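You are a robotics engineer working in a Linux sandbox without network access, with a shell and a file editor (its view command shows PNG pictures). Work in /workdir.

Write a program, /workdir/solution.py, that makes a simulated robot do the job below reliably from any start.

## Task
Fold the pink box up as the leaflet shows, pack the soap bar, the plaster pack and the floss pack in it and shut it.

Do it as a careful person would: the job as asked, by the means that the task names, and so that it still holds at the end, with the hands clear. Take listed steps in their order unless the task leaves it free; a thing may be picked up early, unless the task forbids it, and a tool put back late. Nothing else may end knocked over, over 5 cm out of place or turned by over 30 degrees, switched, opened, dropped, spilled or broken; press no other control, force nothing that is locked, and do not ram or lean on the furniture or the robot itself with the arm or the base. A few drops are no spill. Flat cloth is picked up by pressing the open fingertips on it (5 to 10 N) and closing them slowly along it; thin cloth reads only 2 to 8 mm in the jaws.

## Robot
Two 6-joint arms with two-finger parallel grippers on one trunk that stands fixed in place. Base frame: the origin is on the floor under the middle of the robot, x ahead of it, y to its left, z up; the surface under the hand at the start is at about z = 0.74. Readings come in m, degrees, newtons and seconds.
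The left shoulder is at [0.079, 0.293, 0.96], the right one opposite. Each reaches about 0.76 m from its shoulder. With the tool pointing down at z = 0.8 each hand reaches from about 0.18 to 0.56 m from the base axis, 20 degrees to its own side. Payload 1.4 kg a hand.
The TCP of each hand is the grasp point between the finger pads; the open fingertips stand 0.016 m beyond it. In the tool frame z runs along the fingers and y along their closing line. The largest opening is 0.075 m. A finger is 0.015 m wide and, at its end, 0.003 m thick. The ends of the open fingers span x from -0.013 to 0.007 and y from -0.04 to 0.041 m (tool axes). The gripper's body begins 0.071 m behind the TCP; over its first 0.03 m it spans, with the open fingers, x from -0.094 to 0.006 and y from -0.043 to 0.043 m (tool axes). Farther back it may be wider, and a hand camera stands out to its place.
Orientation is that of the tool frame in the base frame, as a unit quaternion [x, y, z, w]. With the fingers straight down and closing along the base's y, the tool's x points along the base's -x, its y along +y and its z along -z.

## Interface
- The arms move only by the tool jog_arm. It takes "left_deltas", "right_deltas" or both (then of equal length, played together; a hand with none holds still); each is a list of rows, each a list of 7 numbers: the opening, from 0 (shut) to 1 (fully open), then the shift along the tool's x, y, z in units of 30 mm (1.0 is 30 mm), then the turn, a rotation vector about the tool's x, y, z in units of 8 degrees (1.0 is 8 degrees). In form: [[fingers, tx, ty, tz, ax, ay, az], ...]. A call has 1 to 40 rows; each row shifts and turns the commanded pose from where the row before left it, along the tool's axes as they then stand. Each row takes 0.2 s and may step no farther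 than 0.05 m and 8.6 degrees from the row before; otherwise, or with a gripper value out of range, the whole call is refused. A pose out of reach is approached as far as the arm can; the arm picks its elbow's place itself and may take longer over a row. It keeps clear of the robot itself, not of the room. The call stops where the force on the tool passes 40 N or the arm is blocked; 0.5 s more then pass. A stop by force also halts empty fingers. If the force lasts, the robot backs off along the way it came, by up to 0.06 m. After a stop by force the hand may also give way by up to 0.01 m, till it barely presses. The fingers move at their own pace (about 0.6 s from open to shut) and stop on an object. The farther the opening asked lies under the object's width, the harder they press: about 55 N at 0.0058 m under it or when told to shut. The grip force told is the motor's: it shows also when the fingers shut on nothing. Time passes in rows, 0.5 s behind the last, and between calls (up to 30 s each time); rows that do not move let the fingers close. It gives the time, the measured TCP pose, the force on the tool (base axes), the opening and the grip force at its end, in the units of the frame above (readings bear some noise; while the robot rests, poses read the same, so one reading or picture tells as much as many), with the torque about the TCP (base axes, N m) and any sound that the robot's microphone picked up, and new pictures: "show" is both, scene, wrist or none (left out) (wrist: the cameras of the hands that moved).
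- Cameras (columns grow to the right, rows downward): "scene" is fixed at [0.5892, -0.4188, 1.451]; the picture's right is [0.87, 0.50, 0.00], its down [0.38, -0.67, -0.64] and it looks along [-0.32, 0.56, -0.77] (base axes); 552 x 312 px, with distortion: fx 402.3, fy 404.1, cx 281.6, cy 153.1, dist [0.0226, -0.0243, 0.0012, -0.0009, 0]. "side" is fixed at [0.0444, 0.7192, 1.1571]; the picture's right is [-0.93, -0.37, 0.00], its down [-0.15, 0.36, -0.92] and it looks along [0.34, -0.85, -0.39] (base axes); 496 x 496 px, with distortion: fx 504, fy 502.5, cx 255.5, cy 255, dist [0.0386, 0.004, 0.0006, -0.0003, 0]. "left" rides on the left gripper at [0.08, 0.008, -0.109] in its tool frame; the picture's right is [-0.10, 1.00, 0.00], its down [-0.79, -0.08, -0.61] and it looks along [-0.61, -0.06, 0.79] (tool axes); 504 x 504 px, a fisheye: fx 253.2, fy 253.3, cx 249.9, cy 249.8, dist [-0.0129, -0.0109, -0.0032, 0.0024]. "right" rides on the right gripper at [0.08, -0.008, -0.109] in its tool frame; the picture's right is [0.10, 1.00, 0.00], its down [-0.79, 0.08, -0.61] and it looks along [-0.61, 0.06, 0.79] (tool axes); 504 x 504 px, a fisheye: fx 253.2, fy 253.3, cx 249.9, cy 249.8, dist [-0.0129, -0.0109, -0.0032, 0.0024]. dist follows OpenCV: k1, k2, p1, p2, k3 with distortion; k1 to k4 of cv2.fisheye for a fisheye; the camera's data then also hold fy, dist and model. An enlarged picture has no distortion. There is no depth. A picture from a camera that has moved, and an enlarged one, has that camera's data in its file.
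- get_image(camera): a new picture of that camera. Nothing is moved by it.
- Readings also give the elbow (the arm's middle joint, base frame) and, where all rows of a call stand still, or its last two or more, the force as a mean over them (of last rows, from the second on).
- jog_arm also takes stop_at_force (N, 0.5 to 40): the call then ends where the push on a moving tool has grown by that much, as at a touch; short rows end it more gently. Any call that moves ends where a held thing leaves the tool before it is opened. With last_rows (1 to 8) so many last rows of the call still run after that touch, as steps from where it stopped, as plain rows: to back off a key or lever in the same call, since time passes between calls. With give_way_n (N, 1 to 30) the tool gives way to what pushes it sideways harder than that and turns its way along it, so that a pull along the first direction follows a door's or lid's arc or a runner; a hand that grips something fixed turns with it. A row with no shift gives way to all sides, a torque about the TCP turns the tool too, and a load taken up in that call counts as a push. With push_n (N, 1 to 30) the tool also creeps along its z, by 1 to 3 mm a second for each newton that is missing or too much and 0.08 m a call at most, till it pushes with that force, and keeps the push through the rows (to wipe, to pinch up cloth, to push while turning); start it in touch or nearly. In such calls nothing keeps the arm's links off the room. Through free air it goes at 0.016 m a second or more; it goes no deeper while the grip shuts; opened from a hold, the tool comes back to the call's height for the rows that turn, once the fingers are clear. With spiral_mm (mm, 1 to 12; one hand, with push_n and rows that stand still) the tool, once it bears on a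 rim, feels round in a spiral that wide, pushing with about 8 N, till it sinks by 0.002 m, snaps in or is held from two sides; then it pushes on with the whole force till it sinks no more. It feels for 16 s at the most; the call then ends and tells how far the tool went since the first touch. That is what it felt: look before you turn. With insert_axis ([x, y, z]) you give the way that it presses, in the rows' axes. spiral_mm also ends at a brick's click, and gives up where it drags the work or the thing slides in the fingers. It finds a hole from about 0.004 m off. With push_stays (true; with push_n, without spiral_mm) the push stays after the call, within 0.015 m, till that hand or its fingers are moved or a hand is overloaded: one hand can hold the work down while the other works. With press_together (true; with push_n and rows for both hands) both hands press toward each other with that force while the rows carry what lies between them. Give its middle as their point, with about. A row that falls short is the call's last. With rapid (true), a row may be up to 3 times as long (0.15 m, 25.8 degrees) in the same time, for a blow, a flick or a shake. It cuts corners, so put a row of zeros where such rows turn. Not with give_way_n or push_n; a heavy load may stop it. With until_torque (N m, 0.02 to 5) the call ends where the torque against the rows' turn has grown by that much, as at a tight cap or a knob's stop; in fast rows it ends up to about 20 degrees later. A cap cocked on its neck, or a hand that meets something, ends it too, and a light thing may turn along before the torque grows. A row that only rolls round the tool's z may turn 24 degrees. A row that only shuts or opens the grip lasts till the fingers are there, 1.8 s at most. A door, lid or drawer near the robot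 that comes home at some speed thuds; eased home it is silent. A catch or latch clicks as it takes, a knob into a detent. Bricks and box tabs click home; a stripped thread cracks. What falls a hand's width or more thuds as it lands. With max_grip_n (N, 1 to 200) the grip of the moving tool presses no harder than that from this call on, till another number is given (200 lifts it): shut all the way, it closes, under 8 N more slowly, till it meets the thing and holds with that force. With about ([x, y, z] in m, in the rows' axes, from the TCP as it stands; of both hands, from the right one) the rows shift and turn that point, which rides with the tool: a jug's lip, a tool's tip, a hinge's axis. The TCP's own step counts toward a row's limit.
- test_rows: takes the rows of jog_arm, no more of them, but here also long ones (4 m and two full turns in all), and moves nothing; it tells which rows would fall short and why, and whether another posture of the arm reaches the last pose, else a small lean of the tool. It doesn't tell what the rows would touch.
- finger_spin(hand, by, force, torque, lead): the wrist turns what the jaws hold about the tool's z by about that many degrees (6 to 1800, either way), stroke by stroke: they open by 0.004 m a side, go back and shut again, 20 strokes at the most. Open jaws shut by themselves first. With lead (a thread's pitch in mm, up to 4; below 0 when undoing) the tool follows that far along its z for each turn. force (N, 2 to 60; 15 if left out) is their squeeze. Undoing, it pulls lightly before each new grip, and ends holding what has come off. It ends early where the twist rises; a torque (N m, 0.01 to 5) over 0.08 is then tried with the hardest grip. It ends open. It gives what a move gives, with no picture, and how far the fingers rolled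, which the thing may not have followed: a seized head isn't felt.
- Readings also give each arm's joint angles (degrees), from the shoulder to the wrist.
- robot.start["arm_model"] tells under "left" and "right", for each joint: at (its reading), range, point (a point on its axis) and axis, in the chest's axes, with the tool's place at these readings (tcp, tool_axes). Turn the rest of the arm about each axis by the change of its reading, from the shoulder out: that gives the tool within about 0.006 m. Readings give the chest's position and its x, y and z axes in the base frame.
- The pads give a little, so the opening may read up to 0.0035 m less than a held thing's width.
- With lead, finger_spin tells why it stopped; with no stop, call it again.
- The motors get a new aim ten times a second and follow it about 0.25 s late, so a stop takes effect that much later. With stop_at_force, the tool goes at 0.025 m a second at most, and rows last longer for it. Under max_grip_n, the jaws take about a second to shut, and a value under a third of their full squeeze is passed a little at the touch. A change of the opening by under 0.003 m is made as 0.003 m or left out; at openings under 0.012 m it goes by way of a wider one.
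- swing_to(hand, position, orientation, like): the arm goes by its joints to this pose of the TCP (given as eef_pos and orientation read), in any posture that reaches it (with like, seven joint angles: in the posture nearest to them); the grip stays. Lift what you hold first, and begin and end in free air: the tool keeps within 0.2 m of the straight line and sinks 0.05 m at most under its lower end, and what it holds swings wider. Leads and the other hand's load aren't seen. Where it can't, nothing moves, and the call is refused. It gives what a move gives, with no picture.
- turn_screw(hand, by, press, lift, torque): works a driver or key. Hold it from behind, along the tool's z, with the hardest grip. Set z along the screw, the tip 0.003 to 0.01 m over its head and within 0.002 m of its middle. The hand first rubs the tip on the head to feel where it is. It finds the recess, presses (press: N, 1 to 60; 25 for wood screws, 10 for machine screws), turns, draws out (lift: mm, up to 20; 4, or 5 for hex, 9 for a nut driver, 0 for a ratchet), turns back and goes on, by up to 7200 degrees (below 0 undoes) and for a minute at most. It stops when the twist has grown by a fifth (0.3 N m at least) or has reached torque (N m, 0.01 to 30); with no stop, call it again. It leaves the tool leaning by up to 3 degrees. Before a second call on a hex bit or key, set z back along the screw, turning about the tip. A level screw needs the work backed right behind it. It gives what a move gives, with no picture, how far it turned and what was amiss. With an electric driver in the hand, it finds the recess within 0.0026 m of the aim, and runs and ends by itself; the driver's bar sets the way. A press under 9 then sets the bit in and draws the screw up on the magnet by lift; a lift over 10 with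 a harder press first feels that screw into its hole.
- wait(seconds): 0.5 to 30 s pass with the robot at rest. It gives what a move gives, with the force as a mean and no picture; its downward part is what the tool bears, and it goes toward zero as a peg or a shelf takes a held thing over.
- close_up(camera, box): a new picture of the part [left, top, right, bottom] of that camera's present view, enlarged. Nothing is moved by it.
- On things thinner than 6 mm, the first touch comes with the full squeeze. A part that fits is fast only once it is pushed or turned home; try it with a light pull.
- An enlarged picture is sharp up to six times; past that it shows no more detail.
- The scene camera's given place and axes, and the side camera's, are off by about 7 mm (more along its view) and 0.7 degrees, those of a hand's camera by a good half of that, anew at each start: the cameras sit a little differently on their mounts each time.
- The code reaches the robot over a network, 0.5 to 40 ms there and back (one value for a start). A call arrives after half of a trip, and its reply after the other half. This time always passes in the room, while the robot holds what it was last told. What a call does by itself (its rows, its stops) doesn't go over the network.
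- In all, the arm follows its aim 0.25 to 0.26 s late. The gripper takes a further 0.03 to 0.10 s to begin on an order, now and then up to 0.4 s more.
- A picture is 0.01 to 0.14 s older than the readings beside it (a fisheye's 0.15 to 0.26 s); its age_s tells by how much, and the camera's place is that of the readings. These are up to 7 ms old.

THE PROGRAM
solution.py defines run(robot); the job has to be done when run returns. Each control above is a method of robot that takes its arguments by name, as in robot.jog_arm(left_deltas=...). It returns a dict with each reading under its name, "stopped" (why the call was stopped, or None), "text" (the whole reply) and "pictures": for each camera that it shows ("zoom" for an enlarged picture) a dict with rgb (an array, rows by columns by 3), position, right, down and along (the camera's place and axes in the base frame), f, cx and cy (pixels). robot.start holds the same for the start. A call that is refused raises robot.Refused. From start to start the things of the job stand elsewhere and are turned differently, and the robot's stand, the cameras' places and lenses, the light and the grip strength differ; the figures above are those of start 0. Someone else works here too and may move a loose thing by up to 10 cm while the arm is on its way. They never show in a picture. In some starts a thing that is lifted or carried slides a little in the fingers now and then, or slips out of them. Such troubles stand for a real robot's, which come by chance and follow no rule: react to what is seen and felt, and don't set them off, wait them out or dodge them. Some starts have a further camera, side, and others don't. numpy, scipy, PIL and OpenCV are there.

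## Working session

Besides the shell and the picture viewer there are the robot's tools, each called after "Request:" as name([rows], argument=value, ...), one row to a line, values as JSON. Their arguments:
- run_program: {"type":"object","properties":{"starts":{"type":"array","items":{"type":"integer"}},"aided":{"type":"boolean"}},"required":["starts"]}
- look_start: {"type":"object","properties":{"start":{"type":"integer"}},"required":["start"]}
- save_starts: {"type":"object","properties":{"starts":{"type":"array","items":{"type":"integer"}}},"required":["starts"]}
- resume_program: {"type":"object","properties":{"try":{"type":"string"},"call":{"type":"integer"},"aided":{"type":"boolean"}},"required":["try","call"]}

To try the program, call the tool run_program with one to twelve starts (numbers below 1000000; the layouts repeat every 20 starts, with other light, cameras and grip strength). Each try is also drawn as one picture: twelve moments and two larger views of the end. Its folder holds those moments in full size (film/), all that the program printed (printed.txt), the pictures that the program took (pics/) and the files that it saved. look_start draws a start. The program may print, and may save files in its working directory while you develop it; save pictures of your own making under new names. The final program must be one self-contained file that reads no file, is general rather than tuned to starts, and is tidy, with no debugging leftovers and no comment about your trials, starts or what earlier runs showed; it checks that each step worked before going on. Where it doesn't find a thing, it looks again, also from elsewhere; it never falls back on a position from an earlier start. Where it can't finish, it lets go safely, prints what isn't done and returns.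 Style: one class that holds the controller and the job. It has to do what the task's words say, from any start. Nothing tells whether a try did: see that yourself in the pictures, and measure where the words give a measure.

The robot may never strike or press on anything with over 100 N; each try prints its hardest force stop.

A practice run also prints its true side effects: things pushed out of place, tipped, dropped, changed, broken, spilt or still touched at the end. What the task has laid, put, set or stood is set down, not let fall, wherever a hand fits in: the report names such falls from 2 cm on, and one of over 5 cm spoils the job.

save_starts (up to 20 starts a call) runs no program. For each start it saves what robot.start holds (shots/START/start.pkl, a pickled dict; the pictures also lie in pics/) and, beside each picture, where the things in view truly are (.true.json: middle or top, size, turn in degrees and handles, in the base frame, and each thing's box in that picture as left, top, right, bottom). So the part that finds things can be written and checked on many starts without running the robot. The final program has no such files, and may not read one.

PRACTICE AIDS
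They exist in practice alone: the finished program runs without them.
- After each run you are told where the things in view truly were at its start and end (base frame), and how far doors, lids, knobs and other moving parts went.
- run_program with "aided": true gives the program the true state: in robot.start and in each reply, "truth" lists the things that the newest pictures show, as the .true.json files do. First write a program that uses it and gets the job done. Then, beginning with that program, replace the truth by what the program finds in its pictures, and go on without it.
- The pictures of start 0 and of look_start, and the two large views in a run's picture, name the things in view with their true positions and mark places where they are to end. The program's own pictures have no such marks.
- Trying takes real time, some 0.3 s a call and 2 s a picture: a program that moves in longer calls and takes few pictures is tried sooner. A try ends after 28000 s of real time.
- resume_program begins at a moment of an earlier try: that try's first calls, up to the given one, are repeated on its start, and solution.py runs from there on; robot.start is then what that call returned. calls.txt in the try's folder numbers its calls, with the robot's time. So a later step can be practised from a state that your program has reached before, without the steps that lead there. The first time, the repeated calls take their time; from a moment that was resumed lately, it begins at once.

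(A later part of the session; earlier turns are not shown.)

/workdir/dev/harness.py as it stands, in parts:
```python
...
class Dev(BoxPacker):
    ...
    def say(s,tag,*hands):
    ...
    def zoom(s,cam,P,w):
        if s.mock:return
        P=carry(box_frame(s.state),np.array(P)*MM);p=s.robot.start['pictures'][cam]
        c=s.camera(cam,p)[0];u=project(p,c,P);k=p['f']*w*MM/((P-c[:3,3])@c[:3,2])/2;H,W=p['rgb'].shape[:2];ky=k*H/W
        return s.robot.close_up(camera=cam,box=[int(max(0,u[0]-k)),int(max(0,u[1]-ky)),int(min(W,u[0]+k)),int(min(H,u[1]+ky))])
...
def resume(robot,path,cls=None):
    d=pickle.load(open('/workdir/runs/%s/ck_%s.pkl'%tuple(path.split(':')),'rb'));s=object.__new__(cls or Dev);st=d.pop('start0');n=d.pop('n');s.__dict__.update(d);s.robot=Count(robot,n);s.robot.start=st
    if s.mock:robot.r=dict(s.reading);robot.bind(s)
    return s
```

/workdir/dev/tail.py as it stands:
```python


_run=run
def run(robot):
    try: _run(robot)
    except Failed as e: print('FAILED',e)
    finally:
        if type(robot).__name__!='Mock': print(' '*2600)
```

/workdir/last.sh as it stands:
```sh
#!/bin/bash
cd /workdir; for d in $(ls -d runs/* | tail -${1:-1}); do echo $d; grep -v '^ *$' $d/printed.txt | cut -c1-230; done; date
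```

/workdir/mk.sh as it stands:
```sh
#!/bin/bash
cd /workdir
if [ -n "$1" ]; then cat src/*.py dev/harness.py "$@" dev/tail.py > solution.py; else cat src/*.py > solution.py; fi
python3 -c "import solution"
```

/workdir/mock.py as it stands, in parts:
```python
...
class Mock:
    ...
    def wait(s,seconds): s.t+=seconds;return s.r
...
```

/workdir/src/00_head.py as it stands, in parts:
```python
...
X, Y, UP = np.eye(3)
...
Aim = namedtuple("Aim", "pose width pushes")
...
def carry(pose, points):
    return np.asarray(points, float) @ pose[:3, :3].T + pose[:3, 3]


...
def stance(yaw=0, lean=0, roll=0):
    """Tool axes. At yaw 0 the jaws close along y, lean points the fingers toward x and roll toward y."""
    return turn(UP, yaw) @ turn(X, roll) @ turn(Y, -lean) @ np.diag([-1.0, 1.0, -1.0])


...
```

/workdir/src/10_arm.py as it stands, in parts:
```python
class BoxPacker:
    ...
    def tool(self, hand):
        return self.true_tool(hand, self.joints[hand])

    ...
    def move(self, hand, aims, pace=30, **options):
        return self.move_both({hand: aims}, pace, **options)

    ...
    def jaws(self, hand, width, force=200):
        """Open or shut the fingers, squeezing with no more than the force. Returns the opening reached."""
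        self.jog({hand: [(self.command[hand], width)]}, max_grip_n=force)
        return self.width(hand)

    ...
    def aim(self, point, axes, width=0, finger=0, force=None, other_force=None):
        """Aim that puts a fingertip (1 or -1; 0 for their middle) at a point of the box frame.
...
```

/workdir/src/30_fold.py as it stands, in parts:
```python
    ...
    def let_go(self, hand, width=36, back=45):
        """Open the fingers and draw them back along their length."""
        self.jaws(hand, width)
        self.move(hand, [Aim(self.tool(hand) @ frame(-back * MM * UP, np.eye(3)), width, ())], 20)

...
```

```bash
cd /workdir && ./last.sh
```

```text
runs/035_start9
363.3 #209 run: R[-54.8 -82.1  20.1] w20.5 F[0 1 6] box(365 -37 -2.0 t0) FS87 NS87 ff90 nf90 fb88 nb88 FW90 WT39 IW123
364.6 #210 run: R[-57.5 -82.3  24.3] w20.2 F[-1  0  7] box(365 -37 -2.0 t0) FS87 NS87 ff90 nf90 fb88 nb88 FW90 WT38 IW123
366.3 #211 run: R[-58.1 -82.6  25.9] w16.1 F[-1  0  0] box(365 -39 -2.0 t0) FS87 NS87 ff90 nf90 fb88 nb88 FW90 WT45 IW122 stopped in row 2 (right hand): the held thing left the tool; the commanded pose is now the measured one
367.4 #212 run: R[-58.  -82.8  25.4] w17.0 F[0 0 1] box(365 -39 -2.0 t0) FS87 NS87 ff90 nf90 fb88 nb88 FW90 WT43 IW122 stopped in row 2 (right hand): the held thing left the tool; the commanded pose is now the measured one
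369.3 #213 run: R[-57.8 -83.8  25. ] w12.9 F[-4  1 23] box(365 -39 -2.0 t0) FS88 NS88 ff90 nf90 fb88 nb88 FW90 WT52 IW120
370.2 #214 run: R[-61.  -85.4  22.6] w12.9 F[-3  0 28] box(365 -39 -2.0 t0) FS88 NS88 ff90 nf90 fb88 nb88 FW90 WT63 IW110
371.2 #215 run: R[-61.8 -86.3  20.5] w12.9 F[-4  1 35] box(365 -39 -2.0 t0) FS88 NS88 ff90 nf90 fb88 nb88 FW90 WT69 IW105
372.3 #216 run: R[-60.  -85.1  28.4] w12.9 F[1 0 2] box(364 -39 -2.0 t0) FS88 NS88 ff90 nf90 fb88 nb88 FW90 WT61 IW112 stopped in row 2 (right hand): the force on the tool passed its limit at 42 N (the readings are from after the 
374.0 #217 jaws: R[-60.1 -83.1  28. ] w8.7 F[1 0 3] box(364 -39 -2.0 t0) FS88 NS88 ff90 nf90 fb88 nb88 FW90 WT61 IW119
375.5 #218 w: R[-60.2 -83.2  27.9] w8.7 F[ 1 -1  3] box(364 -39 -2.0 t0) FS88 NS88 ff90 nf90 fb88 nb88 FW90 WT61 IW119
376.3 #221 run: R[-60.1 -83.3  27.8] w8.7 F[0 0 4] box(364 -39 -2.0 t0) FS88 NS88 ff90 nf90 fb88 nb88 FW90 WT61 IW119
377.2 #222 jaws: R[-60.3 -93.7  28.3] w29.7 F[0 1 4] box(364 -39 -2.0 t0) FS88 NS88 ff90 nf90 fb88 nb88 FW90 WT57 IW105
378.6 #223 let_go: R[-38.4 -94.1  71.7] w29.9 F[0 0 0] box(368 -40 -1.0 t1) FS82 NS86 ff86 nf89 fb88 nb88 FW61 WT35 IW73
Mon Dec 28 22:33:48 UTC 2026
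```

```bash
cd /workdir && cat > dev/a2.py <<'E'
def run(robot):
    s=resume(robot,'033_start9:rolled');s.verbose=2;s.finger=-1;h='right'
    def palm(z,f,w,lean=-27):
        a=s.aim((-60,-83,z),stance(0,lean,0),w,-1)
        return a._replace(pushes=[(-f*UP,carry(a.pose,[-0.09,0,-0.065]))])
    s.move(h,[s.aim((-60,-83,24),stance(0,-24,1),20,-1,-6*UP),palm(24,10,20)],6)
    s.jaws(h,0,7);s.wait(1);s.say('w',h)
    for f in (16,22,26,29,32,34,36):
        s.move(h,[palm(23,f,9)._replace(width=0)],4)
        if s.reading['right_force'][2]>36:break
    s.wait(2);s.say('w',h)
    s.zoom('right',(0,-80,20),200);s.zoom('scene',(0,-80,20),300);s.move(h,[Aim(s.tool(h),0,())]);s.let_go('right',30,60)
E
./mk.sh dev/a2.py
```

```text
(no output)
```

Request:
resume_program(try="033_start9", call=208, aided=true)

```text
start 9: the program ran to its end; ended at 380 s after 16 calls; force stops 0; side effects: postbox inner is still touched; postbox left side is still touched; picture: runs/036_start9/film.png
truly, at the start (base frame, m): pink box middle [0.413, -0.05, 0.741], turned 0.0 degrees; soap bar middle [0.602, 0.194, 0.75], turned -98.0 degrees; pink box inside top [0.413, -0.048, 0.743], turned 0.0 degrees; plaster pack middle [0.596, 0.064, 0.749], turned -96.0 degrees; floss pack middle [0.607, -0.034, 0.749], turned -93.0 degrees; pink box left lid wing middle [0.312, 0.16, 0.741], turned to 0.0 degrees (shut 90.0, open 0.0); pink box left side middle [0.302, -0.05, 0.741], turned to 0.0 degrees (shut 90.0, open 0.0); pink box lid middle [0.413, 0.157, 0.741], turned to 0.0 degrees (shut 90.0, open 0.0); pink box left front ear middle [0.302, -0.158, 0.741], turned to -0.0 degrees (shut 90.0, open 0.0); pink box lid flap middle [0.412, 0.254, 0.741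], turned to 0.0 degrees (shut 90.0, open 0.0); pink box front wall middle [0.413, -0.156, 0.741], turned to -0.0 degrees (shut 90.0, open 0.0); pink box back wall middle [0.413, 0.056, 0.741], turned to -0.0 degrees (shut 90.0, open 0.0); pink box left back ear middle [0.302, 0.056, 0.741], turned to 0.0 degrees (shut 90.0, open 0.0); pink box wall top middle [0.413, -0.184, 0.741], turned to -0.0 degrees (shut 90.0, open 0.0); pink box inner wall middle [0.413, -0.212, 0.741], turned to 0.0 degrees (shut 90.0, open 0.0); pink box right lid wing middle [0.513, 0.161, 0.741], turned to 0.0 degrees (shut 90.0, open 0.0)
truly, at the end (base frame, m): pink box middle [0.366, -0.038, 0.742], turned -1.0 degrees; soap bar middle [0.602, 0.194, 0.75], turned -98.0 degrees; pink box inside top [0.366, -0.036, 0.743], turned -1.0 degrees; plaster pack middle [0.596, 0.064, 0.749], turned -96.0 degrees; floss pack middle [0.607, -0.034, 0.749], turned -93.0 degrees; pink box left back ear middle [0.308, 0.043, 0.767], turned to 88.1 degrees (shut 90.0, open 0.0); pink box inner wall middle [0.364, -0.122, 0.796], turned to 72.6 degrees (shut 90.0, open 0.0); pink box left side middle [0.278, -0.036, 0.766], turned to 87.0 degrees (shut 90.0, open 0.0); pink box left front ear middle [0.306, -0.115, 0.768], turned to 89.4 degrees (shut 90.0, open 0.0); pink box wall top middle [0.364, -0.146, 0.786], turned to 36.1 degrees (shut 90.0, open 0.0); pink box front wall middle [0.364, -0.133, 0.762], turned to 56.4 degrees (shut 90.0, open 0.0); pink box back wall middle [0.369, 0.069, 0.741], turned to 0.1 degrees (shut 90.0, open 0.0); pink box right front ear middle [0.426, -0.119, 0.771], turned to 86.3 degrees (shut 90.0, open 0.0); pink box right back ear middle [0.431, 0.041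, 0.77], turned to 87.5 degrees (shut 90.0, open 0.0); pink box right side middle [0.457, -0.039, 0.766], turned to 80.3 degrees (shut 90.0, open 0.0); pink box left lid wing middle [0.27, 0.175, 0.742], turned to 0.0 degrees (shut 90.0, open 0.0)
truly, parts that move: pink box left lid wing turns from 90 (shut) to 0 (open) degrees: 0 at the start, 0 to 0 on the way, 0 at the end; pink box left side turns from 90 (shut) to 0 (open) degrees: 0 at the start, 0 to 88 on the way, 87 at the end; pink box lid turns from 90 (shut) to 0 (open) degrees: 0 at the start, 0 to 0 on the way, 0 at the end; pink box left front ear turns from 90 (shut) to 0 (open) degrees: -0 at the start, -0 to 91 on the way, 89.4 at the end; pink box lid flap turns from 90 (shut) to 0 (open) degrees: 0 at the start, 0 to 0 on the way, 0 at the end; pink box front wall turns from 90 (shut) to 0 (open) degrees: -0 at the start, -0 to 90.5 on the way, 56.4 at the end; pink box back wall turns from 90 (shut) to 0 (open) degrees: -0 at the start, -0 to 0.3 on the way, 0.1 at the end; pink box left back ear turns from 90 (shut) to 0 (open) degrees: 0 at the start, 0 to 88.1 on the way, 88.1 at the end
```

```bash
cd /workdir && ./last.sh
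```

```text
runs/036_start9
363.6 #209 run: R[-58.5 -82.8  27.3] w20.0 F[-1 -1 12] box(365 -37 -2.0 t0) FS87 NS87 ff90 nf90 fb88 nb88 FW90 WT38 IW122
364.5 #210 jaws: R[-58.2 -82.9  27.4] w18.2 F[ 0  0 13] box(365 -37 -2.0 t0) FS87 NS87 ff90 nf90 fb88 nb88 FW90 WT39 IW123
366.0 #211 w: R[-58.5 -82.8  27.4] w18.2 F[ 1  0 12] box(365 -37 -2.0 t0) FS87 NS87 ff90 nf90 fb88 nb88 FW90 WT39 IW123
368.4 #212 run: R[-57.3 -83.1  26.2] w14.7 F[ 0  2 21] box(365 -37 -2.0 t0) FS87 NS87 ff90 nf90 fb88 nb88 FW90 WT45 IW123
369.7 #213 run: R[-58.7 -84.2  25.1] w14.7 F[ 0  1 26] box(365 -37 -2.0 t0) FS87 NS87 ff90 nf90 fb88 nb88 FW90 WT46 IW122
370.8 #214 run: R[-60.7 -85.4  22.1] w14.5 F[-1  1 28] box(365 -37 -2.0 t0) FS88 NS87 ff90 nf90 fb88 nb88 FW90 WT48 IW121
371.8 #215 run: R[-60.7 -85.7  21.8] w14.5 F[ 0  2 31] box(365 -37 -2.0 t0) FS88 NS88 ff90 nf90 fb88 nb88 FW90 WT49 IW120
372.7 #216 run: R[-60.7 -86.2  21. ] w14.3 F[-2  2 35] box(365 -37 -2.0 t0) FS88 NS88 ff90 nf90 fb88 nb88 FW90 WT56 IW115
373.6 #217 run: R[-60.7 -86.4  20. ] w14.3 F[-1  3 34] box(365 -37 -2.0 t0) FS88 NS88 ff90 nf90 fb88 nb88 FW90 WT64 IW108
374.7 #218 run: R[-58.5 -86.4  26.6] w13.6 F[-4  0  4] box(364 -40 -2.0 t0) FS88 NS88 ff90 nf90 fb88 nb88 FW90 WT68 IW105 stopped in row 2 (right hand): the arm was blocked; the commanded pose is now the measured one
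377.2 #219 w: R[-58.8 -85.6  26.4] w13.3 F[-1  0  2] box(364 -39 -2.0 t0) FS88 NS88 ff90 nf90 fb88 nb88 FW90 WT67 IW107
378.0 #222 run: R[-58.9 -84.7  25.7] w13.3 F[-2  1  4] box(364 -39 -2.0 t0) FS88 NS88 ff90 nf90 fb88 nb88 FW90 WT67 IW107
378.9 #223 jaws: R[-58.9 -93.6  26.6] w30.4 F[ 0 -1  5] box(364 -38 -2.0 t0) FS88 NS88 ff92 nf91 fb88 nb88 FW90 WT61 IW101
380.3 #224 let_go: R[-37.6 -93.   71.1] w30.4 F[2 2 0] box(366 -38 -1.0 t0) FS80 NS87 ff86 nf89 fb88 nb88 FW56 WT36 IW73
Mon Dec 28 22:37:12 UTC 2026
```

```bash
cd /workdir && cat > dev/a2.py <<'E'
def run(robot):
    s=resume(robot,'033_start9:rolled');s.verbose=2;s.finger=-1;h='right'
    def palm(z,f,w,lean=-27):
        a=s.aim((-60,-83,z),stance(0,lean,0),w,-1)
        return a._replace(pushes=[(-f*UP,carry(a.pose,[-0.09,0,-0.065]))])
    s.move(h,[s.aim((-60,-83,24),stance(0,-24,1),20,-1,-6*UP),palm(24,14,20)],6)
    s.move('left',[Aim(s.tool('left'),0,())]);s.let_go('left')
    s.move(h,[palm(24,14,13)],6)
    for f in (22,27,30,32):
        s.move(h,[palm(23,f,13)],4);s.wait(2);s.say('w',h)
        if s.reading['right_force'][2]>33:break
    s.jaws(h,0,14)
    for i in range(3):s.wait(2);s.say('w',h)
    s.zoom('right',(0,-80,20),200);s.zoom('left',(0,-80,20),200);s.move(h,[Aim(s.tool(h),0,())]);s.let_go('right',30,60)
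E
./mk.sh dev/a2.py
```

```text
(no output)
```

Request:
resume_program(try="033_start9", call=208, aided=true)

```text
start 9: the program ran to its end; ended at 395 s after 20 calls; force stops 0; side effects: postbox front is still touched; postbox inner is still touched; postbox left back ear is still touched; picture: runs/037_start9/film.png
truly, at the start (base frame, m): pink box middle [0.413, -0.05, 0.741], turned 0.0 degrees; soap bar middle [0.602, 0.194, 0.75], turned -98.0 degrees; pink box inside top [0.413, -0.048, 0.743], turned 0.0 degrees; plaster pack middle [0.596, 0.064, 0.749], turned -96.0 degrees; floss pack middle [0.607, -0.034, 0.749], turned -93.0 degrees; pink box left lid wing middle [0.312, 0.16, 0.741], turned to 0.0 degrees (shut 90.0, open 0.0); pink box left side middle [0.302, -0.05, 0.741], turned to 0.0 degrees (shut 90.0, open 0.0); pink box lid middle [0.413, 0.157, 0.741], turned to 0.0 degrees (shut 90.0, open 0.0); pink box left front ear middle [0.302, -0.158, 0.741], turned to -0.0 degrees (shut 90.0, open 0.0); pink box lid flap middle [0.412, 0.254, 0.741], turned to 0.0 degrees (shut 90.0, open 0.0); pink box front wall middle [0.413, -0.156, 0.741], turned to -0.0 degrees (shut 90.0, open 0.0); pink box back wall middle [0.413, 0.056, 0.741], turned to -0.0 degrees (shut 90.0, open 0.0); pink box left back ear middle [0.302, 0.056, 0.741], turned to 0.0 degrees (shut 90.0, open 0.0); pink box wall top middle [0.413, -0.184, 0.741], turned to -0.0 degrees (shut 90.0, open 0.0); pink box inner wall middle [0.413, -0.212, 0.741], turned to 0.0 degrees (shut 90.0, open 0.0); pink box right lid wing middle [0.513, 0.161, 0.741], turned to 0.0 degrees (shut 90.0, open 0.0)
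truly, at the end (base frame, m): pink box middle [0.376, -0.041, 0.76], turned 7.0 degrees; soap bar middle [0.602, 0.194, 0.75], turned -98.0 degrees; pink box inside top [0.376, -0.039, 0.761], turned 7.0 degrees; plaster pack middle [0.596, 0.064, 0.749], turned -96.0 degrees; floss pack middle [0.607, -0.034, 0.749], turned -93.0 degrees; pink box left front ear middle [0.327, -0.12, 0.8], turned to 89.1 degrees (shut 90.0, open 0.0); pink box left back ear middle [0.306, 0.036, 0.769], turned to 83.4 degrees (shut 90.0, open 0.0); pink box wall top middle [0.385, -0.112, 0.826], turned to 46.7 degrees (shut 90.0, open 0.0); pink box inner wall middle [0.383, -0.094, 0.81], turned to 85.7 degrees (shut 90.0, open 0.0); pink box front wall middle [0.386, -0.118, 0.8], turned to 85.1 degrees (shut 90.0, open 0.0); pink box left side middle [0.289, -0.047, 0.784], turned to 87.0 degrees (shut 90.0, open 0.0); pink box back wall middle [0.363, 0.063, 0.743], turned to 8.1 degrees (shut 90.0, open 0.0); pink box right front ear middle [0.444, -0.105, 0.8], turned to 89.1 degrees (shut 90.0, open 0.0); pink box left lid wing middle [0.25, 0.154, 0.742], turned to 0.1 degrees (shut 90.0, open 0.0); pink box right back ear middle [0.426, 0.049, 0.77], turned to 87.5 degrees (shut 90.0, open 0.0); pink box lid middle [0.351, 0.163, 0.742], turned to 2.9 degrees (shut 90.0, open 0.0)
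truly, parts that move: pink box left lid wing turns from 90 (shut) to 0 (open) degrees: 0 at the start, 0 to 0.1 on the way, 0.1 at the end; pink box left side turns from 90 (shut) to 0 (open) degrees: 0 at the start, 0 to 88.4 on the way, 87 at the end; pink box lid turns from 90 (shut) to 0 (open) degrees: 0 at the start, 0 to 2.9 on the way, 2.9 at the end; pink box left front ear turns from 90 (shut) to 0 (open) degrees: -0 at the start, -0 to 90.2 on the way, 89.1 at the end; pink box lid flap turns from 90 (shut) to 0 (open) degrees: 0 at the start, 0 to 0 on the way, 0 at the end; pink box front wall turns from 90 (shut) to 0 (open) degrees: -0 at the start, -0 to 90.5 on the way, 85.1 at the end; pink box back wall turns from 90 (shut) to 0 (open) degrees: -0 at the start, -1.2 to 8.1 on the way, 8.1 at the end; pink box left back ear turns from 90 (shut) to 0 (open) degrees: 0 at the start, 0 to 88.1 on the way, 83.4 at the end
```

```bash
cd /workdir && ./last.sh
```

```text
runs/037_start9
363.8 #209 run: R[-58.7 -83.8  27.3] w20.0 F[-2 -1 18] box(365 -37 -2.0 t0) FS87 NS87 ff90 nf90 fb88 nb88 FW90 WT40 IW122
365.1 #210 run: L[-87.7  44.5  20.1] w2.3 F[0 0 0] box(365 -37 -2.0 t0) FS87 NS87 ff90 nf90 fb88 nb88 FW90 WT40 IW121
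366.0 #211 jaws: L[-107.4   45.9   18. ] w36.3 F[ 2 -1  0] box(365 -37 -2.0 t0) FS87 NS87 ff90 nf90 fb88 nb88 FW90 WT40 IW121
367.2 #212 let_go: L[-108.6   70.3   52.7] w36.3 F[ 0 -1 -1] box(365 -37 -2.0 t0) FS87 NS87 ff90 nf90 fb88 nb86 FW90 WT40 IW121
367.9 #213 run: R[-57.8 -81.7  27.2] w13.8 F[ 2  0 17] box(366 -37 -2.0 t1) FS87 NS87 ff90 nf90 fb88 nb86 FW90 WT44 IW124 BW-1
370.2 #214 run: R[-60.5 -82.2  29.4] w13.6 F[0 0 0] box(363 -37 -2.0 t0) FS88 NS88 ff90 nf90 fb88 nb86 FW90 WT56 IW115 stopped in row 6 (right hand): the held thing left the tool; the commanded pose is now the measured one
372.8 #215 w: R[-59.4 -80.9  28.2] w12.6 F[0 0 2] box(364 -36 -2.0 t0) FS88 NS88 ff90 nf90 fb88 nb86 FW90 WT54 IW118
377.1 #216 run: R[-62.1 -84.4  21.7] w13.1 F[-7  1 31] box(364 -36 -2.0 t0) FS88 NS88 ff90 nf90 fb88 nb86 FW90 WT71 IW103
379.6 #217 w: R[-62.1 -84.4  21.7] w13.1 F[-5  1 31] box(364 -36 -2.0 t0) FS88 NS88 ff90 nf90 fb88 nb86 FW89 WT71 IW102
380.6 #218 run: R[-62.2 -84.6  21.6] w13.1 F[-6  0 35] box(364 -36 -2.0 t0) FS88 NS88 ff90 nf90 fb88 nb86 FW89 WT71 IW102
383.1 #219 w: R[-62.2 -84.5  21.6] w13.1 F[-4  1 36] box(364 -36 -2.0 t0) FS88 NS88 ff90 nf90 fb88 nb86 FW89 WT71 IW102
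383.8 #220 jaws: R[-62.2 -84.3  21.6] w12.6 F[-3  2 36] box(364 -36 -2.0 t0) FS88 NS88 ff90 nf90 fb88 nb86 FW89 WT71 IW102
386.3 #221 w: R[-62.1 -84.2  21.6] w12.4 F[-4  0 35] box(364 -36 -2.0 t0) FS88 NS88 ff90 nf90 fb88 nb86 FW89 WT71 IW102
388.9 #222 w: R[-62.1 -84.2  21.6] w12.4 F[-3  0 35] box(364 -36 -2.0 t0) FS88 NS88 ff90 nf90 fb88 nb86 FW89 WT71 IW103
391.4 #223 w: R[-62.  -84.1  21.6] w12.4 F[-3  0 35] box(364 -36 -2.0 t0) FS88 NS88 ff90 nf90 fb88 nb86 FW89 WT71 IW103
393.1 #226 run: R[-58.7 -80.2  27.2] w9.0 F[-1  0  1] box(364 -34 -1.0 t0) FS88 NS88 ff90 nf90 fb88 nb86 FW90 WT71 IW109
394.1 #227 jaws: R[-58.5 -90.8  27.8] w30.1 F[-1  0  5] box(362 -32 0.0 t0) FS88 NS88 ff90 nf90 fb88 nb86 FW89 WT62 IW100
395.4 #228 let_go: R[-33.3 -89.5  74.8] w30.1 F[-1  0  0] box(376 -41 7.0 t11) FS88 NS87 ff89 nf89 fb88 nb83 FW85 WT47 IW86 BW8 LID3
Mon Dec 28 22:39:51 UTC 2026
```

```bash
cd /workdir && ls && wc -l src/* dev/* && ls runs | tail -20
```

```text
cal1.pkl
cal1.py
cal2.py
dev
geo0.py
handfit.py
last.sh
mk.sh
mock.py
mont.py
pics
rect.py
runs
shots
showtrue.py
solution.py
src
src_old
start0
tips.py
tips2.py
tri.py
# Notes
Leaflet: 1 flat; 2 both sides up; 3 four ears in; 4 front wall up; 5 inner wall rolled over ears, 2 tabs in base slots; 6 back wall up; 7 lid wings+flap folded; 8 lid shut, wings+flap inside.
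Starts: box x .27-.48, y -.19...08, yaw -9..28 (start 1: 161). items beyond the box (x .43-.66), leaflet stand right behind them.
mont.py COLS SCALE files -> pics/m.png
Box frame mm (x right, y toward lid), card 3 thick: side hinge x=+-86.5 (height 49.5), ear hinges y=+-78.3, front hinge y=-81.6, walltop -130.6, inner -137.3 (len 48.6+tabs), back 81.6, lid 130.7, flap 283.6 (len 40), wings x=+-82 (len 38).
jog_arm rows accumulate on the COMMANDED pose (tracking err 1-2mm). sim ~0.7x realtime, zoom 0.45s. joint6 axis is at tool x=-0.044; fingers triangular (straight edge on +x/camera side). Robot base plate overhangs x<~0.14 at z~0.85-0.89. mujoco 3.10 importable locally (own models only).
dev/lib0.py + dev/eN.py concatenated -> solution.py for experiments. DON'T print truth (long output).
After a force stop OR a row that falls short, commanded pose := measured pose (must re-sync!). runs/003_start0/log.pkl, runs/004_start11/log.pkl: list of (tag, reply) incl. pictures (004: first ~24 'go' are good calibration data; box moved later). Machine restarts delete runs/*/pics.
  237 src/00_head.py
  264 src/10_arm.py
  163 src/20_see.py
  213 src/30_fold.py
    7 dev/a1.py
   14 dev/a2.py
   27 dev/e1.py
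   23 dev/e2.py
   22 dev/e3.py
   22 dev/e4.py
   22 dev/e5.py
   25 dev/e6.py
   21 dev/e7.py
   27 dev/e8.py
   19 dev/e9.py
   18 dev/fric.py
   61 dev/geom.py
   79 dev/harness.py
   33 dev/lib0.py
   13 dev/stiff.py
    8 dev/tail.py
   17 dev/top.py
 1335 total
018_start5
019_start5
020_start5
021_start5
022_start5
023_start5
024_start5
025_start5
026_start5
027_start5
028_start5
029_start5
030_start5
031_start5
032_start5
033_start9
034_start9
035_start9
036_start9
037_start9
```

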